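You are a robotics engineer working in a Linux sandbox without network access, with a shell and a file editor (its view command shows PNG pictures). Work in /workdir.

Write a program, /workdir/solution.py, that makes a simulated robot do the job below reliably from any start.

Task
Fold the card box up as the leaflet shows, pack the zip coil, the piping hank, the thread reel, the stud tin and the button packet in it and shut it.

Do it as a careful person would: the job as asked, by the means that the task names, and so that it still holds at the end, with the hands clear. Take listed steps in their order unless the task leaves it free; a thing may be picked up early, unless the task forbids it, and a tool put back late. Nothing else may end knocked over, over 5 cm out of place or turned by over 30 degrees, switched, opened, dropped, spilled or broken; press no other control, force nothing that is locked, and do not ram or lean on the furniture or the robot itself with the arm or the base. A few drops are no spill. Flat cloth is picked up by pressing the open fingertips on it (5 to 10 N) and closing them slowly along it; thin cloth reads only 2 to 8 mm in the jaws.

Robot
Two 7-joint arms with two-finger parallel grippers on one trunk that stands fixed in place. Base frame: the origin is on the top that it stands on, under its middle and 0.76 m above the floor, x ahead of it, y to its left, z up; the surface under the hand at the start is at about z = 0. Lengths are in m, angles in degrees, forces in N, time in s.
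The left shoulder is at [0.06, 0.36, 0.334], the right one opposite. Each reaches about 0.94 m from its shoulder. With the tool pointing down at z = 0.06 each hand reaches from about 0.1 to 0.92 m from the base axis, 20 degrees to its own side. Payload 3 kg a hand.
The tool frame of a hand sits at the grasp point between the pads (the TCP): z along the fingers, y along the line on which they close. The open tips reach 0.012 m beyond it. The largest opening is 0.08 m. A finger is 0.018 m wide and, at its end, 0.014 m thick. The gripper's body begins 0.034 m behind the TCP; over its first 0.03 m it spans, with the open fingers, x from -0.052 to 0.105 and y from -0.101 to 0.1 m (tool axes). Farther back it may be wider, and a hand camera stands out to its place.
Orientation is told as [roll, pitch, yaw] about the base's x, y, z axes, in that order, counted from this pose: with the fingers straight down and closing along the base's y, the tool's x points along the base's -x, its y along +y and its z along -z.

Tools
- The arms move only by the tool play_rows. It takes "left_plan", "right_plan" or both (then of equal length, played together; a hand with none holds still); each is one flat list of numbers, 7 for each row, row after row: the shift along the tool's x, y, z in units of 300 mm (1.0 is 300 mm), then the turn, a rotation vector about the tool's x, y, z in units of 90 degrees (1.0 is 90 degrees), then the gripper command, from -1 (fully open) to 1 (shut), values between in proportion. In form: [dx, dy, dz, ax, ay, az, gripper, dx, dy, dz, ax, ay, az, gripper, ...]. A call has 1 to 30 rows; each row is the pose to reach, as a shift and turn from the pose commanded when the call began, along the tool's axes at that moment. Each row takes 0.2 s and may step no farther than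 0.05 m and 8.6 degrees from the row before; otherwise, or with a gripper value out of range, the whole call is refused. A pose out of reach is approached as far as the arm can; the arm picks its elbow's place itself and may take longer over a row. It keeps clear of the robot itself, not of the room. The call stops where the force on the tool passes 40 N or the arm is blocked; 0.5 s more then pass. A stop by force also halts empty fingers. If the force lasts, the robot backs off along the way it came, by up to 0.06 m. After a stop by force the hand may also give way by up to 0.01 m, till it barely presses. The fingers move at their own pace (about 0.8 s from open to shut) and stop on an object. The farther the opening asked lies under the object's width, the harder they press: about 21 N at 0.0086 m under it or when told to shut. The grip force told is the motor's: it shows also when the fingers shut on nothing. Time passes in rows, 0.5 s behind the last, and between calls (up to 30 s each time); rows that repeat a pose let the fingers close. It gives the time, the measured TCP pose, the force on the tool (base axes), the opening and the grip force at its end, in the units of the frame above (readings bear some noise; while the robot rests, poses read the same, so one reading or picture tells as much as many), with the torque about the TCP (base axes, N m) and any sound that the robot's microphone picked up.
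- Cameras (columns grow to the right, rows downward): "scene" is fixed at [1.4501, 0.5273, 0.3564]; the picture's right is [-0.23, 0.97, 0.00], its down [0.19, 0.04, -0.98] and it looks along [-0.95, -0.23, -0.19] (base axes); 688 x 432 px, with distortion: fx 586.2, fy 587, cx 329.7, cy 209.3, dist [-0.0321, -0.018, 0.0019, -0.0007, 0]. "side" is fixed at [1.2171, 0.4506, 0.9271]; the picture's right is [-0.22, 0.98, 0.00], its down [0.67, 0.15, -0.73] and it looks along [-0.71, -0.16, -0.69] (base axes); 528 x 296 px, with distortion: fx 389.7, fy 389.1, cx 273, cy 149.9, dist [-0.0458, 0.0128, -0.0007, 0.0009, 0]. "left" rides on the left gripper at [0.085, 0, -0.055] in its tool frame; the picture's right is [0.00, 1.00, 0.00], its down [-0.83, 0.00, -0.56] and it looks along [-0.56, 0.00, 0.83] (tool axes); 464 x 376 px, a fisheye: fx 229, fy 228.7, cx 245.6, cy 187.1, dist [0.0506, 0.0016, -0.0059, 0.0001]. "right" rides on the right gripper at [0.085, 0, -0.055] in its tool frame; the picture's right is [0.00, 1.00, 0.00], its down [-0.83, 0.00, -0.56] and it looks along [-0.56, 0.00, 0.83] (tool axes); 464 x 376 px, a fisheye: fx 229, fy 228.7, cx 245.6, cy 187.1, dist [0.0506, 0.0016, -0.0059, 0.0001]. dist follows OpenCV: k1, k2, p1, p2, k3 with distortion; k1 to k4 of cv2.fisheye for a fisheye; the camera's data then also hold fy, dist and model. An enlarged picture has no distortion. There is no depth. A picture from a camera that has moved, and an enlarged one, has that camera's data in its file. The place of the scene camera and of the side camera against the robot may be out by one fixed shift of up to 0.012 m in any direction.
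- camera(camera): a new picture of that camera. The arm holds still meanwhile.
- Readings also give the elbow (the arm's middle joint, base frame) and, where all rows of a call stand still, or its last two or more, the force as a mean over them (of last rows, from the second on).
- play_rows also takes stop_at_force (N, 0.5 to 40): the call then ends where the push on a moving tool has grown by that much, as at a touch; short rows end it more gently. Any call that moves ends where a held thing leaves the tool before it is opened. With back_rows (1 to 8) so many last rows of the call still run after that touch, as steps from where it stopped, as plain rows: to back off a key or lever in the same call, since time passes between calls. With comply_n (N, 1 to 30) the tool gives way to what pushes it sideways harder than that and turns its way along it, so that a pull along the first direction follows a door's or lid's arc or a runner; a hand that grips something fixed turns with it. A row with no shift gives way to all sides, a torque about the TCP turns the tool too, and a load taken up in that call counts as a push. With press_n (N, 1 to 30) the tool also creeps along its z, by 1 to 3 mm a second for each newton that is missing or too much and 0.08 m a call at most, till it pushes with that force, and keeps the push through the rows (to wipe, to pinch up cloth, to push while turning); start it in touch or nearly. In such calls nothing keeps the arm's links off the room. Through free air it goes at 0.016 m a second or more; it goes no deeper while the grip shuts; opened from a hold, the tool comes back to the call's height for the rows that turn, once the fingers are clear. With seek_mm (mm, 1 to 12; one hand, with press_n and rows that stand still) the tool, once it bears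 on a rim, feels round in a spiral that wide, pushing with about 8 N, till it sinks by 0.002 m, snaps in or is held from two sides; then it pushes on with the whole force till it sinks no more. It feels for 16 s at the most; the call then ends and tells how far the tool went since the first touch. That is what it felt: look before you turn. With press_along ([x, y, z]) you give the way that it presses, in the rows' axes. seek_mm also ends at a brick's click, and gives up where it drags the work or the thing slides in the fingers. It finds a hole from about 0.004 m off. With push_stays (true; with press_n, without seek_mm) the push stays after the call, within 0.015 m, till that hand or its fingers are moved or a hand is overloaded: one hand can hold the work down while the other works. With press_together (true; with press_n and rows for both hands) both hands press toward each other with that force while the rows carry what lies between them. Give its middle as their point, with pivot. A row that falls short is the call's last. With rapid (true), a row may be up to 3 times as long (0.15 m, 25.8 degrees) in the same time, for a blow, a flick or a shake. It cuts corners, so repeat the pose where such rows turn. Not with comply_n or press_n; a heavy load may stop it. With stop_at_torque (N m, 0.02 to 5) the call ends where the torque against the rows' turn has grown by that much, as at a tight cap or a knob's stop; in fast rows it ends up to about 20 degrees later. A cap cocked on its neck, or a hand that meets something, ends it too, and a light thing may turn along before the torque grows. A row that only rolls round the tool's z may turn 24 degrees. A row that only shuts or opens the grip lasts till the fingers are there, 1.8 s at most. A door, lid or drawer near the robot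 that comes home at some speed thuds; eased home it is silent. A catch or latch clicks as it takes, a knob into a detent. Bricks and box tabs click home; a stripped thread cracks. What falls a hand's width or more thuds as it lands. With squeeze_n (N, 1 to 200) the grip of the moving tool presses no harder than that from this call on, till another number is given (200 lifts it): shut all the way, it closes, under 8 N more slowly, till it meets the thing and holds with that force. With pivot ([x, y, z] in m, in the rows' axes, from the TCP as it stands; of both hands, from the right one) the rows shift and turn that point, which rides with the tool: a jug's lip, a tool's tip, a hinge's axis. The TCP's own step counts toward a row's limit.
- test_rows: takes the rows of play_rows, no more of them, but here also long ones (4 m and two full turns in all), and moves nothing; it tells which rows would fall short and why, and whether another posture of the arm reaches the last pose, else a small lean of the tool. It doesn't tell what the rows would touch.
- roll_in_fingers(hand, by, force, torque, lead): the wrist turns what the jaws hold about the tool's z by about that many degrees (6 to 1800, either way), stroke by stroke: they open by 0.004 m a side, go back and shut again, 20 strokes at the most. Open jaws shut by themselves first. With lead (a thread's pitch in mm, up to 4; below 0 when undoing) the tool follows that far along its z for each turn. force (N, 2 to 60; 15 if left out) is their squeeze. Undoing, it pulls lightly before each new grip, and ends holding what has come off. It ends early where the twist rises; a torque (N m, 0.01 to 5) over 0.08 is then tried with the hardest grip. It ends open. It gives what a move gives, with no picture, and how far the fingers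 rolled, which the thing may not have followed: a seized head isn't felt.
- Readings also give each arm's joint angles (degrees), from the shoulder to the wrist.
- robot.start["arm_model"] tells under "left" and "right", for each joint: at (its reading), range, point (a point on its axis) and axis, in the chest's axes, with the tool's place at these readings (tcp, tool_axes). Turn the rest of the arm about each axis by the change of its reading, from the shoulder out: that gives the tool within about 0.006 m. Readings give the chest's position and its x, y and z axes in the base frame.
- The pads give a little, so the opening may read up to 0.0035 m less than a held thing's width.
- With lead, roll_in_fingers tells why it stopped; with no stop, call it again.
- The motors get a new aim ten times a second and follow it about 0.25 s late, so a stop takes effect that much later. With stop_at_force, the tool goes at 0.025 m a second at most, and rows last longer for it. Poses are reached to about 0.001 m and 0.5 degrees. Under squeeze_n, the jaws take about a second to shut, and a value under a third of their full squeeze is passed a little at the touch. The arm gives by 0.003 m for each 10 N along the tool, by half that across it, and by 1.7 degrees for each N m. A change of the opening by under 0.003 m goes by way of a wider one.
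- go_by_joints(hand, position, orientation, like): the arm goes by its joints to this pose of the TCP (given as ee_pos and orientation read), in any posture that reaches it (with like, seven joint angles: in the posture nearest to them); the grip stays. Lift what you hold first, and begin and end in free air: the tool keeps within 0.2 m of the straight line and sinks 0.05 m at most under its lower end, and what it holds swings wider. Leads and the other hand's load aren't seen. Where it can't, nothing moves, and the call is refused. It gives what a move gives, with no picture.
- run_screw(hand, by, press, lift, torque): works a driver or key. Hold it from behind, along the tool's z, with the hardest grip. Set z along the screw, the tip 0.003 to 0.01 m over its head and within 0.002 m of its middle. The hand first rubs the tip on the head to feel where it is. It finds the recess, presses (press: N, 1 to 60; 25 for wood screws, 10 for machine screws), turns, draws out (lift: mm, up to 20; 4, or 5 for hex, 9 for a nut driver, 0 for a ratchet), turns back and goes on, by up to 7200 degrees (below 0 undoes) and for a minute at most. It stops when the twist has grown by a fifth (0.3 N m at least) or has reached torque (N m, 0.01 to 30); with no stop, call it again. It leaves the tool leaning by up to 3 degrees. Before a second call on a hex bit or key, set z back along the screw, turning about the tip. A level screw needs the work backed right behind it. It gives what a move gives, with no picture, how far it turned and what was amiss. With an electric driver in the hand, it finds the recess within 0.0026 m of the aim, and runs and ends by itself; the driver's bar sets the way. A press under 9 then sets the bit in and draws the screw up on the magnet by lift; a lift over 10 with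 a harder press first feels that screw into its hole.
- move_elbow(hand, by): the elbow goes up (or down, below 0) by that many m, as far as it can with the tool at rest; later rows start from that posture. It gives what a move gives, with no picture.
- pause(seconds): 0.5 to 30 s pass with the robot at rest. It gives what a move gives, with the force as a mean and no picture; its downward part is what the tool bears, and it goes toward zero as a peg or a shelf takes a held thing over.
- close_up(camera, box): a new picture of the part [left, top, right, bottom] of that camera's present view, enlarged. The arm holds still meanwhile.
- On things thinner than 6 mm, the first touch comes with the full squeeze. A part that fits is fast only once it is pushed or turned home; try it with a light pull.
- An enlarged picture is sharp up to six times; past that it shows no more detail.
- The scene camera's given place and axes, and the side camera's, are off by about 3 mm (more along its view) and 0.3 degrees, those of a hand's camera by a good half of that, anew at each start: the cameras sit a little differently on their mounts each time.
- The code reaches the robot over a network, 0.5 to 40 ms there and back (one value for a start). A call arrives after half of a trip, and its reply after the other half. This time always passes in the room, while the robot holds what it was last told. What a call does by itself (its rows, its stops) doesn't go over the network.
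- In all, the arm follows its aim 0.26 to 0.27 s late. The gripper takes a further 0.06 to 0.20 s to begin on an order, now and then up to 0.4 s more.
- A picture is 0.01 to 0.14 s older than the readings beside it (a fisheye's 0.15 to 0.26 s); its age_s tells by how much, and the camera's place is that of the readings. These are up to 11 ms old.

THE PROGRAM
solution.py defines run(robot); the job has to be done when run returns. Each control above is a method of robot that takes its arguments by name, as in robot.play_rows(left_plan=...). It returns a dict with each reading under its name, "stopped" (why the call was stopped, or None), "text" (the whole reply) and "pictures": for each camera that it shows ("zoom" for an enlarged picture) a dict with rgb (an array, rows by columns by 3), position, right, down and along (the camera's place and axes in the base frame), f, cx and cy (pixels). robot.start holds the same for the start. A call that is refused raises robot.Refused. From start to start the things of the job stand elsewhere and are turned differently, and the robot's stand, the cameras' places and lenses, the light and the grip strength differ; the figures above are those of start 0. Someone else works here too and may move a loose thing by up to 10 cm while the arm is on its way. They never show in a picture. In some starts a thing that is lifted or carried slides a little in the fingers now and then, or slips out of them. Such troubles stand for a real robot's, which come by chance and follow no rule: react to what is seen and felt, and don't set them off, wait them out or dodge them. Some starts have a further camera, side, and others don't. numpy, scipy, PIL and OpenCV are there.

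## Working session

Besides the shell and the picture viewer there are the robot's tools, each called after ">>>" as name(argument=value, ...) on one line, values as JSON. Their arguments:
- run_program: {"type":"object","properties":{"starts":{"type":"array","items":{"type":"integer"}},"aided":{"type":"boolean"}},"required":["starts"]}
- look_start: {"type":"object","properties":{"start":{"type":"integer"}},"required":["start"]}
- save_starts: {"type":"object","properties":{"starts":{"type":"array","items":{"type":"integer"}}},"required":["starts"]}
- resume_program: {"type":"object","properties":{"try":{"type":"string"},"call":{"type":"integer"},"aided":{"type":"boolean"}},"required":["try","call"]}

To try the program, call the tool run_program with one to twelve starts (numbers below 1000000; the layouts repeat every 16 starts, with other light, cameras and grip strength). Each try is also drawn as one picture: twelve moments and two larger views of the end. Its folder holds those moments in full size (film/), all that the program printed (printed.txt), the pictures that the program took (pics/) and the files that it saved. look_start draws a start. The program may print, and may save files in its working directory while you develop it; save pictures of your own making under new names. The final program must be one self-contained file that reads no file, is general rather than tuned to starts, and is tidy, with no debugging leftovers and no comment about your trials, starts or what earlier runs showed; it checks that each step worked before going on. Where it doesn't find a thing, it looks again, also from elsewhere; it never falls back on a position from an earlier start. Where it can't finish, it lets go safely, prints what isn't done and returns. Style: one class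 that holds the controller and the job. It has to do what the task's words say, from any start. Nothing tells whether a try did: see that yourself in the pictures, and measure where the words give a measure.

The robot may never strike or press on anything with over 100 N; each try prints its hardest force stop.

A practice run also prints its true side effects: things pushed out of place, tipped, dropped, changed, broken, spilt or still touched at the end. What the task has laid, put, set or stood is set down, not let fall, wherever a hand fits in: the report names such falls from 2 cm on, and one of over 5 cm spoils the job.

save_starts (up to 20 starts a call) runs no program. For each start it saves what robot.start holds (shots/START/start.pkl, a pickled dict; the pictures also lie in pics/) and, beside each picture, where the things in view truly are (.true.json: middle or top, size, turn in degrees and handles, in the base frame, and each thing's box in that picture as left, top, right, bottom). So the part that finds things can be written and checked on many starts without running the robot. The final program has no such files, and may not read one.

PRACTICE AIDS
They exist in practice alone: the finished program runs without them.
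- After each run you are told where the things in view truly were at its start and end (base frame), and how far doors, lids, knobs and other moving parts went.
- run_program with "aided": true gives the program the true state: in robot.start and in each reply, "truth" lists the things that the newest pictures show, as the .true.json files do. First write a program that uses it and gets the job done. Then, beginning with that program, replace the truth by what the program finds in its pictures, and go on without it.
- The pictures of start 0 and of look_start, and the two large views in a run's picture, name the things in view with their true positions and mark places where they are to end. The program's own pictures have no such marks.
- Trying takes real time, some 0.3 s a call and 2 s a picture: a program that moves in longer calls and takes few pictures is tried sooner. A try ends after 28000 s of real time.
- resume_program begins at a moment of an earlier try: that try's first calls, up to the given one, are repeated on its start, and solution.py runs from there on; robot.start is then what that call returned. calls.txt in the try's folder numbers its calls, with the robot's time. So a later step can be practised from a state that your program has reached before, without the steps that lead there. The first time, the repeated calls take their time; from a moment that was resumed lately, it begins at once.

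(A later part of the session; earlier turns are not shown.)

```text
    ~~~~~~~~~~~^^^^^^^^^^^^^^^^^^^^^^^^^^^^^^^^^^^^^^^^^^^^^^^^^^^^^^^^^^^^^^^^^^^^^^^^^^^^^^^^^^^^^^^^^^^^^^^^^^^^^^
  File "solution.py", line 1351, in insist
    raise RuntimeError(f"it didn't manage to {task}")
RuntimeError: it didn't manage to fold the inner wall

start 7: the program crashed; ended at 505 s after 311 calls; force stops 0; side effects: none; picture: runs/067_start7/film.png
truly, at the start (base frame, m): card box middle [0.264, 0.223, 0.002], turned 107.0 degrees; zip coil middle [0.663, 0.121, 0.017], turned 29.0 degrees; card box inside top [0.263, 0.222, 0.003], turned 107.0 degrees; piping hank middle [0.619, 0.2, 0.016], turned 29.0 degrees; thread reel middle [0.71, 0.193, 0.018], turned 29.0 degrees; stud tin middle [0.655, 0.288, 0.015], turned 29.0 degrees; button packet middle [0.573, 0.283, 0.016], turned 29.0 degrees; card box right front ear middle [0.334, 0.378, 0.002], turned to -0.0 degrees (shut 90.0, open 0.0); card box left front ear middle [0.41, 0.134, 0.002], turned to -0.0 degrees (shut 90.0, open 0.0); leaflet middle [0.324, -0.156, 0.133], turned 174.0 degrees; card box inner wall middle [0.429, 0.274, 0.002], turned to -0.0 degrees (shut 90.0, open 0.0); card box wall top middle [0.401, 0.265, 0.002], turned to -0.0 degrees (shut 90.0, open 0.0); card box right side middle [0.226, 0.345, 0.002], turned to 0.0 degrees (shut 90.0, open 0.0); card box front wall middle [0.372, 0.256, 0.002], turned to -0.0 degrees (shut 90.0, open 0.0); notions tray middle [0.651, 0.217, 0.006], turned 29.0 degrees; card box left side middle [0.302, 0.1, 0.002], turned to 0.0 degrees (shut 90.0, open 0.0)
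truly, at the end (base frame, m): card box middle [0.391, 0.255, 0.002], turned 24.0 degrees; zip coil middle [0.663, 0.121, 0.017], turned 29.0 degrees; card box inside top [0.39, 0.256, 0.003], turned 24.0 degrees; piping hank middle [0.619, 0.2, 0.016], turned 29.0 degrees; thread reel middle [0.71, 0.193, 0.018], turned 29.0 degrees; stud tin middle [0.655, 0.288, 0.015], turned 29.0 degrees; button packet middle [0.573, 0.283, 0.016], turned 29.0 degrees; card box inner wall middle [0.43, 0.166, 0.066], turned to 32.3 degrees (shut 90.0, open 0.0); card box wall top middle [0.438, 0.146, 0.046], turned to 56.7 degrees (shut 90.0, open 0.0); card box front wall middle [0.432, 0.16, 0.022], turned to 51.5 degrees (shut 90.0, open 0.0); card box left front ear middle [0.358, 0.148, 0.028], turned to 87.0 degrees (shut 90.0, open 0.0); card box right front ear middle [0.491, 0.206, 0.028], turned to 87.1 degrees (shut 90.0, open 0.0); card box right back ear middle [0.424, 0.358, 0.028], turned to 93.8 degrees (shut 90.0, open 0.0); card box back wall middle [0.345, 0.358, 0.002], turned to 0.1 degrees (shut 90.0, open 0.0); card box lid middle [0.302, 0.457, 0.002], turned to -0.1 degrees (shut 90.0, open 0.0); card box right lid wing middle [0.408, 0.508, 0.002], turned to 0.3 degrees (shut 90.0, open 0.0)
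truly, parts that move: card box right front ear turns from 90 (shut) to 0 (open) degrees: -0 at the start, -73 to 149.1 on the way, 87.1 at the end; card box left front ear turns from 90 (shut) to 0 (open) degrees: -0 at the start, -61.4 to 148.4 on the way, 87 at the end; card box inner wall turns from 90 (shut) to 0 (open) degrees: -0 at the start, -0.9 to 60.6 on the way, 32.3 at the end; card box wall top turns from 90 (shut) to 0 (open) degrees: -0 at the start, -0.3 to 97.4 on the way, 56.7 at the end; card box right side turns from 90 (shut) to 0 (open) degrees: 0 at the start, 0 to 161.2 on the way, 89.6 at the end; card box front wall turns from 90 (shut) to 0 (open) degrees: -0 at the start, -3.9 to 90.5 on the way, 51.5 at the end; card box left side turns from 90 (shut) to 0 (open) degrees: 0 at the start, 0 to 158.4 on the way, 89.6 at the end; card box right back ear turns from 90 (shut) to 0 (open) degrees: 0 at the start, -78.8 to 172 on the way, 93.8 at the end
:49 WT:57 IW:32 LS:90 LFE:87 LBE:95 RS:92 RFE:87 RBE:94 [  0.406   0.225 -66.   ]
fold the inner wall
  right works, clear 0.018 [ 0.  0. 90.] hold [-0.17   0.06   0.015] [0. 0. 0.]
  right works, clear 0.018 [ 0.  0. 90.] hold [-0.17   0.06   0.015] [0. 0. 0.]
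STOP stopped in row 4 (right hand): the held thing left the tool; the commanded 
   peak F [ 0.2  0.5 -0.2] H [-0.6  0.8  0.3] w 0.0355 FW:55 WT:61 IW:57 LFE:87 RFE:87 RBE:94 [  0.397   0.239 -66.   ]
   t=432 cpu=27 FW:52 WT:57 IW:32 LS:90 LFE:87 LBE:95 RS:92 RFE:87 RBE:94 [  0.398   0.237 -66.   ]
fold the inner wall
  right works, clear 0.017 [ 0.  0. 90.] hold [-0.17   0.06   0.015] [0. 0. 0.]
  right works, clear 0.017 [ 0.  0. 90.] hold [-0.17   0.06   0.015] [0. 0. 0.]
STOP stopped in row 5 (right hand): the held thing left the tool; the commanded 
   peak F [ 0.1 -0.8 -0.7] H [ 0.5  0.3 -0.7] w 0.036 FW:74 WT:62 IW:56 BW:-2 LFE:89 RFE:89 RBE:94 [  0.397   0.241 -66.   ]
   t=471 cpu=28 FW:52 WT:57 IW:32 LS:90 LFE:87 LBE:95 RS:92 RFE:87 RBE:94 [  0.397   0.241 -66.   ]
fold the inner wall
  right works, clear 0.017 [ 0.  0. 90.] hold [-0.17   0.06   0.015] [0. 0. 0.]
  right works, clear 0.017 [ 0.  0. 90.] hold [-0.17   0.06   0.015] [0. 0. 0.]
STOP stopped in row 4 (right hand): the held thing left the tool; the commanded 
   peak F [ 0.8  0.1 -0.2] H [-0.5  0.9 -0.6] w 0.0356 FW:54 WT:60 IW:58 LFE:87 RFE:87 RBE:94 [  0.389   0.257 -66.   ]
   t=505 cpu=30 FW:52 WT:57 IW:32 LS:90 LFE:87 LBE:95 RS:92 RFE:87 RBE:94 [  0.391   0.255 -66.   ]
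Traceback (most recent call last):
  File "solution.py", line 1444, in run
    try: b.update(); b.locate_box(); job(b)
                                     ~~~^^^
  File "solution.py", line 1448, in job
    for n, m in zip(names, names[1:] + [None]): b.fold(n, m)
                                                ~~~~~~^^^^^^
  File "solution.py", line 1357, in fold
    self.insist(f"fold the {name}", lambda: work(ahead), list(SPRUNG[name]), lambda: self.angles[name] > LEAST[name])
    ~~~~~~~~~~~^^^^^^^^^^^^^^^^^^^^^^^^^^^^^^^^^^^^^^^^^^^^^^^^^^^^^^^^^^^^^^^^^^^^^^^^^^^^^^^^^^^^^^^^^^^^^^^^^^^^^^
  File "solution.py", line 1351, in insist
    raise RuntimeError(f"it didn't manage to {task}")
RuntimeError: it didn't manage to fold the inner wall

start 8: the program crashed; ended at 1012 s after 654 calls; force stops 1, the hardest at 40 N; side effects: kit box lid is still touched; kit box flap is still touched; picture: runs/067_start8/film.png
truly, at the start (base frame, m): card box middle [0.26, 0.236, 0.002], turned 61.0 degrees; zip coil middle [0.584, 0.345, 0.017], turned -175.0 degrees; card box inside top [0.259, 0.236, 0.003], turned 61.0 degrees; piping hank middle [0.592, 0.256, 0.016], turned -175.0 degrees; thread reel middle [0.512, 0.298, 0.018], turned -175.0 degrees; stud tin middle [0.524, 0.189, 0.015], turned -175.0 degrees; button packet middle [0.601, 0.161, 0.016], turned -175.0 degrees; card box right side middle [0.323, 0.347, 0.002], turned to 0.0 degrees (shut 90.0, open 0.0); card box right front ear middle [0.421, 0.292, 0.002], turned to -0.0 degrees (shut 90.0, open 0.0); leaflet middle [0.374, -0.169, 0.133], turned 166.0 degrees; iron heat dial middle [0.92, -0.035, 0.087], turned to 0.0 degrees (shut 0.0, open 270.0); card box right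 back ear middle [0.225, 0.402, 0.002], turned to 0.0 degrees (shut 90.0, open 0.0); notions tray middle [0.557, 0.252, 0.006], turned -174.0 degrees; swivel cord sleeve middle [0.92, -0.158, 0.094], turned to 0.0 degrees (shut 0.0, open 360.0); card box inner wall middle [0.411, 0.151, 0.002], turned to -0.0 degrees (shut 90.0, open 0.0); iron middle [0.92, -0.02, 0.084], turned -90.0 degrees
truly, at the end (base frame, m): card box middle [0.347, 0.241, 0.002], turned 0.0 degrees; zip coil middle [0.301, 0.203, 0.016], turned 90.0 degrees; card box inside top [0.347, 0.243, 0.003], turned 0.0 degrees; piping hank middle [0.298, 0.278, 0.015], turned 179.0 degrees; thread reel middle [0.359, 0.242, 0.017], turned -98.0 degrees; stud tin middle [0.391, 0.2, 0.014], turned -143.0 degrees; button packet middle [0.388, 0.288, 0.015], turned 180.0 degrees; card box lid flap middle [0.346, 0.18, 0.117], turned to 95.5 degrees (shut 90.0, open 0.0); card box lid middle [0.347, 0.26, 0.096], turned to 62.1 degrees (shut 90.0, open 0.0); card box right lid wing middle [0.444, 0.245, 0.08], turned to 90.2 degrees (shut 90.0, open 0.0); card box wall top middle [0.346, 0.157, 0.055], turned to 87.0 degrees (shut 90.0, open 0.0); card box right front ear middle [0.418, 0.157, 0.028], turned to 89.6 degrees (shut 90.0, open 0.0); card box inner wall middle [0.346, 0.161, 0.029], turned to 92.2 degrees (shut 90.0, open 0.0); card box right side middle [0.448, 0.24, 0.028], turned to 90.1 degrees (shut 90.0, open 0.0); card box front wall middle [0.346, 0.154, 0.028], turned to 89.5 degrees (shut 90.0, open 0.0); card box right back ear middle [0.42, 0.323, 0.028], turned to 91.5 degrees (shut 90.0, open 0.0)
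truly, parts that move: card box right side turns from 90 (shut) to 0 (open) degrees: 0 at the start, 0 to 161.3 on the way, 90.1 at the end; card box right front ear turns from 90 (shut) to 0 (open) degrees: -0 at the start, -73.9 to 149.4 on the way, 89.6 at the end; iron heat dial turns from 0 (shut) to 270 (open) degrees: 0 at the start, 0 to 0 on the way, 0 at the end; card box right back ear turns from 90 (shut) to 0 (open) degrees: 0 at the start, -74.4 to 172 on the way, 91.5 at the end; swivel cord sleeve turns from 0 (shut) to 360 (open) degrees: 0 at the start, 0 to 0 on the way, 0 at the end; card box inner wall turns from 90 (shut) to 0 (open) degrees: -0 at the start, -1.2 to 109.5 on the way, 92.2 at the end; card box front wall turns from 90 (shut) to 0 (open) degrees: -0 at the start, -2.3 to 90.5 on the way, 89.5 at the end; card box wall top turns from 90 (shut) to 0 (open) degrees: -0 at the start, -0.2 to 97.5 on the way, 87 at the end
 0.0803 WT:87 BW:69 lid:18 tuck:90 LW:95 LBE:92 RS:90 RW:90 RBE:94 [  0.347   0.245 -90.   ]
   peak F [-0.2 -0.9  0.1] H [-0.2  0.3  0. ] w 0.0803 WT:87 BW:78 lid:21 tuck:90 LW:95 LBE:92 RS:90 RW:90 RBE:94 [  0.347   0.245 -90.   ]
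   peak F [0.1 0.6 1. ] H [ 0.1  0.3 -0.1] w 0.0803 WT:87 IW:92 BW:87 lid:24 tuck:90 LW:95 RS:90 RW:90 RBE:94 [  0.347   0.245 -90.   ]
   peak F [-1.1 -0.4  1.5] H [ 0.3 -0.   0.1] w 0.0803 FW:90 WT:87 IW:92 lid:34 tuck:90 LW:95 RS:90 RW:90 RFE:90 [  0.346   0.245 -90.   ]
   peak F [1.3 0.3 3.7] H [-0.5 -0.3  0.2] w 0.0803 FW:90 WT:87 IW:92 lid:46 tuck:93 LW:95 RS:90 RW:90 RFE:90 [  0.346   0.245 -90.   ]
   peak F [ 0.8 -0.2  2.6] H [ 0.3  0.5 -0.1] w 0.0803 FW:90 WT:87 IW:92 lid:58 tuck:110 RS:90 RW:90 RFE:90 RBE:94 [  0.346   0.245 -90.   ]
   peak F [ 1.  -0.1  4.4] H [ 0.   0.1 -0.2] w 0.0803 FW:90 WT:87 IW:92 lid:68 tuck:113 RS:90 RW:90 RFE:90 RBE:94 [  0.346   0.245 -90.   ]
   peak F [ 4.7 -0.9  8.1] H [ 0.3 -0.8 -0.3] w 0.0803 FW:90 WT:87 IW:92 lid:75 tuck:120 RS:90 RW:90 RFE:90 RBE:89 [  0.347   0.246 -90.   ]
   peak F [-4.  -1.8 12.9] H [ 0.5 -0.5 -0.7] w 0.0804 FW:90 WT:87 IW:92 lid:75 tuck:133 RS:90 RW:90 RFE:90 RBE:92 [  0.347   0.242 -90.   ]
   peak F [ 0.4 -3.1 20. ] H [ 0.8 -0.   1. ] w 0.0804 FW:90 WT:87 IW:92 lid:77 tuck:140 RS:90 RW:90 RFE:90 RBE:92 [  0.347   0.242 -90.   ]
   peak F [ 0.4 -3.1 20. ] H [ 0.8 -0.   1. ] w 0.0804 FW:90 WT:87 IW:92 lid:77 tuck:140 RS:90 RW:90 RFE:90 RBE:92 [  0.347   0.242 -90.   ]
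   t=1002 cpu=86 FW:90 WT:87 IW:92 BW:38 lid:62 tuck:96 LS:90 LW:95 LFE:90 LBE:92 RS:90 RW:90 RFE:90 RBE:92 [  0.347   0.241 -90.   ]
   t=1012 cpu=86 FW:90 WT:87 IW:92 BW:38 lid:62 tuck:96 LS:90 LW:95 LFE:90 LBE:92 RS:90 RW:90 RFE:90 RBE:92 [  0.347   0.241 -90.   ]
Traceback (most recent call last):
  File "solution.py", line 1444, in run
    try: b.update(); b.locate_box(); job(b)
                                     ~~~^^^
  File "solution.py", line 1451, in job
    try: b.insist('shut', b.shut_lid, ['lid', 'back wall'], lambda: b.angles['lid'] > 84, 1)
         ~~~~~~~~^^^^^^^^^^^^^^^^^^^^^^^^^^^^^^^^^^^^^^^^^^^^^^^^^^^^^^^^^^^^^^^^^^^^^^^^^^^
  File "solution.py", line 1351, in insist
    raise RuntimeError(f"it didn't manage to {task}")
RuntimeError: it didn't manage to shut

start 9: the program crashed; ended at 710 s after 415 calls; force stops 1, the hardest at 40 N; side effects: none; picture: runs/067_start9/film.png
truly, at the start (base frame, m): card box middle [0.23, 0.189, 0.002], turned 89.0 degrees; zip coil middle [0.608, 0.345, 0.017], turned 177.0 degrees; card box inside top [0.228, 0.189, 0.003], turned 89.0 degrees; piping hank middle [0.604, 0.255, 0.016], turned 177.0 degrees; thread reel middle [0.53, 0.308, 0.018], turned 177.0 degrees; stud tin middle [0.527, 0.198, 0.015], turned 177.0 degrees; button packet middle [0.599, 0.16, 0.016], turned 177.0 degrees; notions tray middle [0.568, 0.257, 0.006], turned 177.0 degrees; card box inner wall middle [0.403, 0.188, 0.002], turned to -0.0 degrees (shut 90.0, open 0.0); leaflet middle [0.377, -0.113, 0.133], turned -165.0 degrees; card box wall top middle [0.373, 0.188, 0.002], turned to -0.0 degrees (shut 90.0, open 0.0); card box left front ear middle [0.341, 0.06, 0.002], turned to -0.0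 degrees (shut 90.0, open 0.0); card box front wall middle [0.343, 0.188, 0.002], turned to -0.0 degrees (shut 90.0, open 0.0); card box right front ear middle [0.344, 0.316, 0.002], turned to -0.0 degrees (shut 90.0, open 0.0); iron heat dial middle [0.92, -0.035, 0.087], turned to 0.0 degrees (shut 0.0, open 270.0); card box left side middle [0.229, 0.061, 0.002], turned to 0.0 degrees (shut 90.0, open 0.0)
truly, at the end (base frame, m): card box middle [0.37, 0.405, 0.002], turned 161.0 degrees; zip coil middle [0.608, 0.345, 0.017], turned 177.0 degrees; card box inside top [0.369, 0.403, 0.003], turned 161.0 degrees; piping hank middle [0.604, 0.255, 0.016], turned 177.0 degrees; thread reel middle [0.53, 0.308, 0.018], turned 177.0 degrees; stud tin middle [0.527, 0.198, 0.015], turned 177.0 degrees; button packet middle [0.599, 0.16, 0.016], turned 177.0 degrees; card box front wall middle [0.406, 0.511, 0.008], turned to 14.0 degrees (shut 90.0, open 0.0); card box right front ear middle [0.329, 0.514, 0.029], turned to 75.9 degrees (shut 90.0, open 0.0); card box left front ear middle [0.469, 0.466, 0.029], turned to 76.1 degrees (shut 90.0, open 0.0); card box lid middle [0.299, 0.195, 0.002], turned to 0.0 degrees (shut 90.0, open 0.0); card box wall top middle [0.415, 0.538, 0.016], turned to 12.8 degrees (shut 90.0, open 0.0); card box inner wall middle [0.424, 0.563, 0.029], turned to -1.0 degrees (shut 90.0, open 0.0); card box lid flap middle [0.265, 0.097, 0.002], turned to 1.3 degrees (shut 90.0, open 0.0); card box right side middle [0.273, 0.438, 0.028], turned to 88.8 degrees (shut 90.0, open 0.0); card box left side middle [0.467, 0.372, 0.028], turned to 88.9 degrees (shut 90.0, open 0.0)
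truly, parts that move: card box inner wall turns from 90 (shut) to 0 (open) degrees: -0 at the start, -1.2 to 14.7 on the way, -1 at the end; card box wall top turns from 90 (shut) to 0 (open) degrees: -0 at the start, -0.2 to 33.1 on the way, 12.8 at the end; card box left front ear turns from 90 (shut) to 0 (open) degrees: -0 at the start, -78.1 to 150 on the way, 76.1 at the end; card box front wall turns from 90 (shut) to 0 (open) degrees: -0 at the start, -1.8 to 81.5 on the way, 14 at the end; card box right front ear turns from 90 (shut) to 0 (open) degrees: -0 at the start, -61.1 to 149.3 on the way, 75.9 at the end; iron heat dial turns from 0 (shut) to 270 (open) degrees: 0 at the start, 0 to 0 on the way, 0 at the end; card box left side turns from 90 (shut) to 0 (open) degrees: 0 at the start, 0 to 161 on the way, 88.9 at the end; card box right side turns from 90 (shut) to 0 (open) degrees: 0 at the start, 0 to 158.3 on the way, 88.8 at the end
94 RS:87 RFE:76 RBE:96 [  0.321   0.254 -90.   ]
fold the inner wall
  right works, clear 0.016 [  0.   0. -90.] hold [-0.167 -0.003  0.018] [  0. -20. -45.]
   t=514 cpu=33 FW:14 WT:12 IW:40 LS:89 LFE:76 LBE:94 RS:87 RFE:76 RBE:96 [  0.322   0.254 -90.   ]
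   t=525 cpu=34 FW:14 WT:12 IW:40 LS:89 LFE:76 LBE:94 RS:89 RFE:76 RBE:96 [  0.32    0.254 -90.   ]
  right works, clear 0.016 [ 0.  0. 90.] hold [-0.167 -0.003  0.018] [  0. -20. -45.]
   peak F [0.3 0.8 0.3] H [ 0.2 -0.1  0.7] w 0.0 FW:15 WT:12 LFE:76 LBE:94 RFE:76 RBE:96 [  0.321   0.254 -90.   ]
   t=573 cpu=35 FW:14 WT:12 LS:89 LFE:76 LBE:94 RS:89 RFE:76 RBE:96 [  0.321   0.214 -90.   ]
fold the inner wall
  slide [  0.321   0.214 -90.   ] -> [ 0.36  0.37 72.  ] room 0.011 cpu=43
   at [ 0.36   0.372 72.   ]
  left works, clear 0.018 [  0.   0. -90.] hold [-0.23   0.     0.015] [  0.   0. 180.]
  left works, clear 0.018 [  0.   0. -90.] hold [-0.23  -0.     0.015] [  0.   0. 135.]
   peak F [0.3 0.6 0.5] H [-0.2 -0.1 -0.3] w 0.0 FW:14 WT:12 LFE:76 RFE:76 [ 0.36   0.373 72.   ]
   t=661 cpu=44 FW:14 WT:13 LS:89 LFE:76 LBE:94 RS:89 RFE:76 RBE:96 [ 0.368  0.403 71.   ]
fold the inner wall
  left works, clear 0.018 [  0.   0. -90.] hold [-0.23  -0.     0.015] [  0.   0. 135.]
  left works, clear 0.018 [  0.   0. -90.] hold [-0.23   0.     0.015] [  0.   0. 180.]
   peak F [-0.4 -0.3  0.7] H [ 0.2  0.3 -0.2] w 0.0 FW:14 WT:13 LFE:76 RFE:76 [ 0.368  0.403 71.   ]
   t=710 cpu=45 FW:14 WT:13 LS:89 LFE:76 LBE:94 RS:89 RFE:76 RBE:96 [ 0.37   0.405 71.   ]
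Traceback (most recent call last):
  File "solution.py", line 1444, in run
    try: b.update(); b.locate_box(); job(b)
                                     ~~~^^^
  File "solution.py", line 1448, in job
    for n, m in zip(names, names[1:] + [None]): b.fold(n, m)
                                                ~~~~~~^^^^^^
  File "solution.py", line 1357, in fold
    self.insist(f"fold the {name}", lambda: work(ahead), list(SPRUNG[name]), lambda: self.angles[name] > LEAST[name])
    ~~~~~~~~~~~^^^^^^^^^^^^^^^^^^^^^^^^^^^^^^^^^^^^^^^^^^^^^^^^^^^^^^^^^^^^^^^^^^^^^^^^^^^^^^^^^^^^^^^^^^^^^^^^^^^^^^
  File "solution.py", line 1351, in insist
    raise RuntimeError(f"it didn't manage to {task}")
RuntimeError: it didn't manage to fold the inner wall

start 10: the program crashed; ended at 628 s after 376 calls; force stops 1, the hardest at 49 N; side effects: none; picture: runs/067_start10/film.png
truly, at the start (base frame, m): card box middle [0.253, 0.182, 0.002], turned 54.0 degrees; zip coil middle [0.577, 0.309, 0.017], turned -173.0 degrees; card box inside top [0.251, 0.183, 0.003], turned 54.0 degrees; piping hank middle [0.588, 0.22, 0.016], turned -173.0 degrees; thread reel middle [0.507, 0.26, 0.018], turned -173.0 degrees; stud tin middle [0.522, 0.151, 0.015], turned -173.0 degrees; button packet middle [0.6, 0.125, 0.016], turned -173.0 degrees; leaflet middle [0.398, -0.11, 0.133], turned -175.0 degrees; card box right side middle [0.328, 0.286, 0.002], turned to 0.0 degrees (shut 90.0, open 0.0); card box right back ear middle [0.236, 0.352, 0.002], turned to 0.0 degrees (shut 90.0, open 0.0); card box right front ear middle [0.419, 0.22, 0.002], turned to -0.0 degrees (shut 90.0, open 0.0); iron heat dial middle [0.92, -0.035, 0.087], turned to 0.0 degrees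 (shut 0.0, open 270.0); notions tray middle [0.552, 0.215, 0.006], turned -173.0 degrees; card box inner wall middle [0.392, 0.081, 0.002], turned to -0.0 degrees (shut 90.0, open 0.0); swivel cord sleeve middle [0.92, -0.158, 0.094], turned to 0.0 degrees (shut 0.0, open 360.0); card box right lid wing middle [0.139, 0.409, 0.002], turned to 0.0 degrees (shut 90.0, open 0.0)
truly, at the end (base frame, m): card box middle [0.393, 0.407, 0.003], turned 163.0 degrees; zip coil middle [0.612, 0.299, 0.017], turned 179.0 degrees; card box inside top [0.393, 0.406, 0.005], turned 163.0 degrees; piping hank middle [0.611, 0.209, 0.016], turned 179.0 degrees; thread reel middle [0.535, 0.26, 0.018], turned 179.0 degrees; stud tin middle [0.536, 0.15, 0.015], turned 179.0 degrees; button packet middle [0.61, 0.114, 0.016], turned 179.0 degrees; card box inner wall middle [0.422, 0.503, 0.062], turned to 34.6 degrees (shut 90.0, open 0.0); card box wall top middle [0.428, 0.523, 0.042], turned to 56.2 degrees (shut 90.0, open 0.0); card box front wall middle [0.423, 0.507, 0.019], turned to 51.5 degrees (shut 90.0, open 0.0); card box left front ear middle [0.487, 0.468, 0.027], turned to 87.0 degrees (shut 90.0, open 0.0); card box lid middle [0.328, 0.196, 0.004], turned to 2.4 degrees (shut 90.0, open 0.0); card box right front ear middle [0.349, 0.511, 0.024], turned to 87.0 degrees (shut 90.0, open 0.0); card box left side middle [0.49, 0.379, 0.032], turned to 89.6 degrees (shut 90.0, open 0.0); card box lid flap middle [0.298, 0.097, 0.003], turned to 1.3 degrees (shut 90.0, open 0.0); card box back wall middle [0.36, 0.299, 0.007], turned to -6.3 degrees (shut 90.0, open 0.0)
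truly, parts that move: card box right side turns from 90 (shut) to 0 (open) degrees: 0 at the start, 0 to 159.4 on the way, 90 at the end; card box right back ear turns from 90 (shut) to 0 (open) degrees: 0 at the start, -72.7 to 172 on the way, 93.6 at the end; card box right front ear turns from 90 (shut) to 0 (open) degrees: -0 at the start, -63.4 to 149.4 on the way, 87 at the end; iron heat dial turns from 0 (shut) to 270 (open) degrees: 0 at the start, 0 to 0 on the way, 0 at the end; card box inner wall turns from 90 (shut) to 0 (open) degrees: -0 at the start, -0.7 to 65.6 on the way, 34.6 at the end; swivel cord sleeve turns from 0 (shut) to 360 (open) degrees: 0 at the start, 0 to 0 on the way, 0 at the end; card box right lid wing turns from 90 (shut) to 0 (open) degrees: 0 at the start, 0 to 3.1 on the way, 1.3 at the end; card box left side turns from 90 (shut) to 0 (open) degrees: 0 at the start, 0 to 161.2 on the way, 89.6 at the end
-0.23   0.     0.015] [  0.   0. 180.]
   peak F [0.8 0.8 3.9] H [-0.2 -0.2  0.3] w 0.0246 FW:90 WT:93 IW:66 LFE:90 RFE:90 [ 0.392  0.419 72.   ]
   t=522 cpu=47 FW:51 WT:56 IW:35 LS:90 LFE:87 LBE:94 RS:90 RFE:87 RBE:94 [ 0.391  0.42  72.   ]
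fold the inner wall
  left works, clear 0.018 [  0.   0. -90.] hold [-0.23   0.     0.015] [  0.   0. 180.]
  left works, clear 0.018 [  0.   0. -90.] hold [-0.23   0.     0.015] [  0.   0. 180.]
   peak F [ 2.8 -0.8  4.4] H [-2.7  0.1  2.6] w 0.0529 FW:76 WT:64 IW:53 BW:-18 tuck:3 LFE:89 RW:2 RFE:89 [ 0.394  0.421 72.   ]
   t=555 cpu=48 FW:51 WT:56 IW:35 BW:-8 LS:90 LFE:87 LBE:94 RS:90 RFE:87 RBE:94 [ 0.393  0.417 73.   ]
fold the inner wall
  left works, clear 0.018 [  0.   0. -90.] hold [-0.23   0.     0.015] [  0.   0. 180.]
  left works, clear 0.018 [  0.   0. -90.] hold [-0.23   0.     0.015] [  0.   0. 180.]
   peak F [1.8 0.7 5.2] H [-0.4  0.4  3.4] w 0.0532 FW:76 WT:65 IW:52 BW:-20 lid:2 tuck:3 LFE:89 RFE:89 [ 0.395  0.418 72.   ]
   t=591 cpu=50 FW:51 WT:56 IW:35 BW:-9 LS:89 LFE:87 LBE:94 RS:90 RFE:87 RBE:94 [ 0.394  0.414 73.   ]
fold the inner wall
  left works, clear 0.018 [  0.   0. -90.] hold [-0.23   0.     0.015] [  0.   0. 180.]
  left works, clear 0.018 [  0.   0. -90.] hold [-0.23   0.     0.015] [  0.   0. 180.]
   peak F [-0.7 -0.2 -0.9] H [-0.7  0.9  0.5] w 0.0361 FW:74 WT:61 IW:58 BW:-8 lid:2 tuck:1 LFE:89 RW:1 RFE:89 [ 0.394  0.409 73.   ]
   t=628 cpu=53 FW:52 WT:56 IW:35 BW:-6 LS:90 LFE:87 LBE:94 RS:90 RFE:87 RBE:94 [ 0.393  0.407 73.   ]
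Traceback (most recent call last):
  File "solution.py", line 1444, in run
    try: b.update(); b.locate_box(); job(b)
                                     ~~~^^^
  File "solution.py", line 1448, in job
    for n, m in zip(names, names[1:] + [None]): b.fold(n, m)
                                                ~~~~~~^^^^^^
  File "solution.py", line 1357, in fold
    self.insist(f"fold the {name}", lambda: work(ahead), list(SPRUNG[name]), lambda: self.angles[name] > LEAST[name])
    ~~~~~~~~~~~^^^^^^^^^^^^^^^^^^^^^^^^^^^^^^^^^^^^^^^^^^^^^^^^^^^^^^^^^^^^^^^^^^^^^^^^^^^^^^^^^^^^^^^^^^^^^^^^^^^^^^
  File "solution.py", line 1351, in insist
    raise RuntimeError(f"it didn't manage to {task}")
RuntimeError: it didn't manage to fold the inner wall

start 11: the program crashed; ended at 774 s after 442 calls; force stops 0; side effects: none; picture: runs/067_start11/film.png
truly, at the start (base frame, m): card box middle [0.243, 0.34, 0.002], turned 90.0 degrees; zip coil middle [0.742, 0.274, 0.017], turned 152.0 degrees; card box inside top [0.241, 0.34, 0.003], turned 90.0 degrees; piping hank middle [0.7, 0.195, 0.016], turned 152.0 degrees; thread reel middle [0.656, 0.275, 0.018], turned 152.0 degrees; stud tin middle [0.606, 0.177, 0.015], turned 152.0 degrees; button packet middle [0.655, 0.111, 0.016], turned 152.0 degrees; card box right front ear middle [0.355, 0.468, 0.002], turned to -0.0 degrees (shut 90.0, open 0.0); card box right side middle [0.243, 0.468, 0.002], turned to 0.0 degrees (shut 90.0, open 0.0); card box front wall middle [0.356, 0.34, 0.002], turned to -0.0 degrees (shut 90.0, open 0.0); card box wall top middle [0.386, 0.34, 0.002], turned to -0.0 degrees (shut 90.0, open 0.0); card box inner wall middle [0.415, 0.34, 0.002], turned to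 -0.0 degrees (shut 90.0, open 0.0); leaflet middle [0.277, 0.01, 0.133], turned 180.0 degrees; card box right back ear middle [0.13, 0.468, 0.002], turned to 0.0 degrees (shut 90.0, open 0.0); card box left front ear middle [0.355, 0.212, 0.002], turned to -0.0 degrees (shut 90.0, open 0.0); card box back wall middle [0.129, 0.34, 0.002], turned to -0.0 degrees (shut 90.0, open 0.0)
truly, at the end (base frame, m): card box middle [0.42, 0.429, 0.002], turned -156.0 degrees; zip coil middle [0.742, 0.274, 0.017], turned 152.0 degrees; card box inside top [0.421, 0.428, 0.003], turned -156.0 degrees; piping hank middle [0.7, 0.195, 0.016], turned 152.0 degrees; thread reel middle [0.656, 0.275, 0.018], turned 152.0 degrees; stud tin middle [0.606, 0.177, 0.015], turned 152.0 degrees; button packet middle [0.655, 0.111, 0.016], turned 152.0 degrees; card box right side middle [0.327, 0.388, 0.028], turned to 90.1 degrees (shut 90.0, open 0.0); card box right back ear middle [0.387, 0.326, 0.028], turned to 93.7 degrees (shut 90.0, open 0.0); card box right front ear middle [0.32, 0.476, 0.028], turned to 89.6 degrees (shut 90.0, open 0.0); card box wall top middle [0.386, 0.506, 0.055], turned to 86.5 degrees (shut 90.0, open 0.0); card box inner wall middle [0.388, 0.502, 0.029], turned to 92.7 degrees (shut 90.0, open 0.0); card box front wall middle [0.385, 0.509, 0.028], turned to 89.5 degrees (shut 90.0, open 0.0); card box left lid wing middle [0.577, 0.314, 0.111], turned to 91.3 degrees (shut 90.0, open 0.0); card box right lid wing middle [0.4, 0.235, 0.111], turned to 89.0 degrees (shut 90.0, open 0.0); card box back wall middle [0.464, 0.331, 0.018], turned to 37.7 degrees (shut 90.0, open 0.0)
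truly, parts that move: card box right front ear turns from 90 (shut) to 0 (open) degrees: -0 at the start, -61.7 to 148.8 on the way, 89.6 at the end; card box right side turns from 90 (shut) to 0 (open) degrees: 0 at the start, 0 to 158.3 on the way, 90.1 at the end; card box front wall turns from 90 (shut) to 0 (open) degrees: -0 at the start, -1.8 to 90.5 on the way, 89.5 at the end; card box wall top turns from 90 (shut) to 0 (open) degrees: -0 at the start, -0.3 to 97.7 on the way, 86.5 at the end; card box inner wall turns from 90 (shut) to 0 (open) degrees: -0 at the start, -1.1 to 109.4 on the way, 92.7 at the end; card box right back ear turns from 90 (shut) to 0 (open) degrees: 0 at the start, -69.3 to 172 on the way, 93.7 at the end; card box left front ear turns from 90 (shut) to 0 (open) degrees: -0 at the start, -74.4 to 149.9 on the way, 89.6 at the end; card box back wall turns from 90 (shut) to 0 (open) degrees: -0 at the start, -1 to 50.9 on the way, 37.7 at the end
at [  0.345   0.475 180.   ]
  left works, clear 0.013 [  0. -15.   0.] hold [-0.015  0.102  0.043] [  0. -30. 180.]
   peak F [-0.3 -0.1 -4.3] H [ 0.1  3.7 21.1] w 0.0026 WT:87 IW:93 BW:51 lid:1 tuck:91 RS:91 RW:90 RFE:90 RBE:94 [  0.348   0.478 180.   ]
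   t=700 cpu=51 FW:90 WT:87 IW:93 BW:17 tuck:91 LS:91 LW:91 LFE:90 LBE:93 RS:90 RW:89 RFE:90 RBE:94 [  0.351   0.477 181.   ]
fold the back wall
  left works, clear 0.010 [ 0. -7.  0.] hold [0.045 0.102 0.043] [  0. -15. 180.]
   peak F [-9.7 -2.6  8.3] H [ 2.4  1.6 14.5] w 0.0001 FW:90 WT:86 IW:93 lid:30 tuck:91 RS:90 RW:89 RFE:90 RBE:94 [  0.348   0.48  182.   ]
   t=749 cpu=60 FW:90 WT:86 IW:93 BW:44 lid:11 tuck:91 LS:91 LW:91 LFE:90 LBE:93 RS:90 RW:89 RFE:90 RBE:94 [  0.349   0.479 181.   ]
pack the thread reel
  slide [  0.349   0.479 181.   ] -> [  0.42   0.43 114.  ] room -0.024 cpu=63
   at [  0.42    0.429 114.   ]
  left works, clear 0.018 [  0.   0. 180.]
   t=771 cpu=64 FW:90 WT:86 IW:93 BW:38 lid:11 tuck:91 LS:91 LW:91 LFE:90 LBE:93 RS:90 RW:89 RFE:90 RBE:94 [  0.42    0.429 114.   ]
pack the thread reel
  left works, clear 0.018 [  0.   0. 180.]
   t=771 cpu=64 FW:90 WT:86 IW:93 BW:38 lid:11 tuck:91 LS:91 LW:91 LFE:90 LBE:93 RS:90 RW:89 RFE:90 RBE:94 [  0.42    0.429 114.   ]
pack the thread reel
  left works, clear 0.018 [  0.   0. 180.]
   t=771 cpu=65 FW:90 WT:86 IW:93 BW:38 lid:11 tuck:91 LS:91 LW:91 LFE:90 LBE:93 RS:90 RW:89 RFE:90 RBE:94 [  0.42    0.429 114.   ]
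pack the thread reel
  left works, clear 0.018 [  0.   0. 180.]
   t=771 cpu=65 FW:90 WT:86 IW:93 BW:38 lid:11 tuck:91 LS:91 LW:91 LFE:90 LBE:93 RS:90 RW:89 RFE:90 RBE:94 [  0.42    0.429 114.   ]
Traceback (most recent call last):
  File "solution.py", line 1444, in run
    try: b.update(); b.locate_box(); job(b)
                                     ~~~^^^
  File "solution.py", line 1450, in job
    b.pack_all()
    ~~~~~~~~~~^^
  File "solution.py", line 1321, in pack_all
    self.insist(f"pack the {name}", lambda: self.pack(name), [], lambda: name not in self.goods)
    ~~~~~~~~~~~^^^^^^^^^^^^^^^^^^^^^^^^^^^^^^^^^^^^^^^^^^^^^^^^^^^^^^^^^^^^^^^^^^^^^^^^^^^^^^^^^
  File "solution.py", line 1351, in insist
    raise RuntimeError(f"it didn't manage to {task}")
RuntimeError: it didn't manage to pack the thread reel

start 12: the program crashed; ended at 986 s after 607 calls; force stops 1, the hardest at 55 N; side effects: kit box lid is still touched; picture: runs/067_start12/film.png
truly, at the start (base frame, m): card box middle [0.241, 0.289, 0.002], turned 104.0 degrees; zip coil middle [0.58, 0.237, 0.017], turned -110.0 degrees; card box inside top [0.239, 0.289, 0.003], turned 104.0 degrees; piping hank middle [0.665, 0.207, 0.016], turned -110.0 degrees; thread reel middle [0.592, 0.152, 0.018], turned -110.0 degrees; stud tin middle [0.697, 0.117, 0.015], turned -110.0 degrees; button packet middle [0.755, 0.175, 0.016], turned -110.0 degrees; leaflet middle [0.407, -0.137, 0.133], turned 170.0 degrees; notions tray middle [0.653, 0.173, 0.006], turned -110.0 degrees; card box left front ear middle [0.38, 0.192, 0.002], turned to -0.0 degrees (shut 90.0, open 0.0); card box right front ear middle [0.319, 0.441, 0.002], turned to -0.0 degrees (shut 90.0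, open 0.0); card box inner wall middle [0.408, 0.33, 0.002], turned to -0.0 degrees (shut 90.0, open 0.0); card box wall top middle [0.38, 0.323, 0.002], turned to -0.0 degrees (shut 90.0, open 0.0); card box front wall middle [0.351, 0.316, 0.002], turned to -0.0 degrees (shut 90.0, open 0.0); card box left side middle [0.271, 0.165, 0.002], turned to 0.0 degrees (shut 90.0, open 0.0); iron heat dial middle [0.92, -0.035, 0.087], turned to 0.0 degrees (shut 0.0, open 270.0)
truly, at the end (base frame, m): card box middle [0.455, 0.407, 0.004], turned 151.0 degrees; zip coil middle [0.513, 0.422, 0.017], turned -33.0 degrees; card box inside top [0.454, 0.405, 0.006], turned 151.0 degrees; piping hank middle [0.474, 0.354, 0.021], turned -29.0 degrees; thread reel middle [0.44, 0.408, 0.019], turned -32.0 degrees; stud tin middle [0.436, 0.462, 0.012], turned -34.0 degrees; button packet middle [0.396, 0.384, 0.019], turned -29.0 degrees; card box lid flap middle [0.411, 0.341, 0.205], turned to 91.6 degrees (shut 90.0, open 0.0); card box lid middle [0.397, 0.31, 0.128], turned to 53.2 degrees (shut 90.0, open 0.0); card box left lid wing middle [0.493, 0.281, 0.132], turned to 86.3 degrees (shut 90.0, open 0.0); card box right lid wing middle [0.323, 0.375, 0.125], turned to 93.3 degrees (shut 90.0, open 0.0); card box back wall middle [0.404, 0.315, 0.028], turned to 41.2 degrees (shut 90.0, open 0.0); card box left back ear middle [0.48, 0.303, 0.039], turned to 95.5 degrees (shut 90.0, open 0.0); card box right back ear middle [0.353, 0.374, 0.033], turned to 96.2 degrees (shut 90.0, open 0.0); card box left side middle [0.544, 0.359, 0.034], turned to 88.9 degrees (shut 90.0, open 0.0); card box right side middle [0.366, 0.457, 0.027], turned to 89.9 degrees (shut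 90.0, open 0.0)
truly, parts that move: card box left front ear turns from 90 (shut) to 0 (open) degrees: -0 at the start, -62.2 to 150.2 on the way, 89.6 at the end; card box right front ear turns from 90 (shut) to 0 (open) degrees: -0 at the start, -78.9 to 149.8 on the way, 89.6 at the end; card box inner wall turns from 90 (shut) to 0 (open) degrees: -0 at the start, -0.6 to 112 on the way, 94.2 at the end; card box wall top turns from 90 (shut) to 0 (open) degrees: -0 at the start, -0.2 to 97.9 on the way, 85 at the end; card box front wall turns from 90 (shut) to 0 (open) degrees: -0 at the start, -4.1 to 90.5 on the way, 89.5 at the end; card box left side turns from 90 (shut) to 0 (open) degrees: 0 at the start, 0 to 158.5 on the way, 88.9 at the end; iron heat dial turns from 0 (shut) to 270 (open) degrees: 0 at the start, 0 to 0 on the way, 0 at the end; card box right side turns from 90 (shut) to 0 (open) degrees: 0 at the start, 0 to 161.7 on the way, 89.9 at the end
  t=907 cpu=79 FW:90 WT:85 IW:94 BW:22 lid:30 tuck:91 LS:90 LW:89 LFE:90 LBE:95 RS:90 RW:93 RFE:90 RBE:96 [  0.42    0.325 -12.   ]
pack the zip coil
  left works, clear 0.018 [0. 0. 0.]
   grip 0.0494 [ 1.5  0.  -1.2]
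   tilt 0.0 carried 0.0494 [ 0.2  0.1 -0.3]
   set 0.0494 [-0.5 -0.2 -0.6]
   t=922 cpu=80 FW:90 WT:85 IW:94 BW:22 lid:30 tuck:91 LS:90 LW:89 LFE:90 LBE:95 RS:90 RW:93 RFE:90 RBE:96 [  0.42    0.325 -12.   ]
pack the stud tin
  left works, clear 0.018 [0. 0. 0.]
   grip 0.0484 [-0.9 -0.3  0.6]
   tilt 0.0 carried 0.0484 [-0.6  0.5 -0.8]
   set 0.0484 [ 0.5  0.1 -0.3]
   t=938 cpu=81 FW:90 WT:85 IW:94 BW:22 lid:30 tuck:91 LS:90 LW:89 LFE:90 LBE:95 RS:90 RW:93 RFE:90 RBE:96 [  0.42    0.325 -12.   ]
shut
  slide [  0.42    0.325 -12.   ] -> [ 0.405  0.325 60.   ] room 0.010 cpu=83
   at [ 0.405  0.325 60.   ]
  left works, clear 0.018 [  0.   0. -90.]
   peak F [-0.6  0.6  0.2] H [ 0.1  0.6 -0.1] w 0.08 WT:85 BW:45 lid:52 tuck:91 LS:90 LW:89 LBE:95 RW:93 RBE:96 [ 0.407  0.328 60.   ]
   peak F [-0.5 -1.1  0.6] H [ 0.6  0.5 -0.7] w 0.08 WT:85 BW:50 lid:59 tuck:91 LW:89 LBE:95 RS:90 RW:93 RBE:96 [ 0.407  0.328 60.   ]
   peak F [-1.4  0.1  1.4] H [ 1.6  0.8 -0.4] w 0.08 WT:85 IW:94 BW:50 lid:67 tuck:91 LW:89 LBE:95 RW:93 RBE:96 [ 0.414  0.339 60.   ]
   peak F [-1.9  0.3  1.3] H [-0.6  0.8  0.2] w 0.08 WT:85 BW:50 lid:67 tuck:91 LW:89 LBE:96 RS:90 RW:93 RBE:96 [ 0.432  0.371 60.   ]
STOP stopped in row 4 (left hand): the force on the tool passed its limit at 55 
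   t=976 cpu=84 FW:90 WT:85 IW:94 BW:41 lid:53 tuck:92 LS:89 LW:86 LFE:90 LBE:96 RS:90 RW:93 RFE:90 RBE:96 [ 0.455  0.406 61.   ]
   t=986 cpu=85 FW:90 WT:85 IW:94 BW:41 lid:53 tuck:92 LS:89 LW:86 LFE:90 LBE:96 RS:90 RW:93 RFE:90 RBE:96 [ 0.455  0.407 61.   ]
Traceback (most recent call last):
  File "solution.py", line 1444, in run
    try: b.update(); b.locate_box(); job(b)
                                     ~~~^^^
  File "solution.py", line 1451, in job
    try: b.insist('shut', b.shut_lid, ['lid', 'back wall'], lambda: b.angles['lid'] > 84, 1)
         ~~~~~~~~^^^^^^^^^^^^^^^^^^^^^^^^^^^^^^^^^^^^^^^^^^^^^^^^^^^^^^^^^^^^^^^^^^^^^^^^^^^
  File "solution.py", line 1351, in insist
    raise RuntimeError(f"it didn't manage to {task}")
RuntimeError: it didn't manage to shut
```

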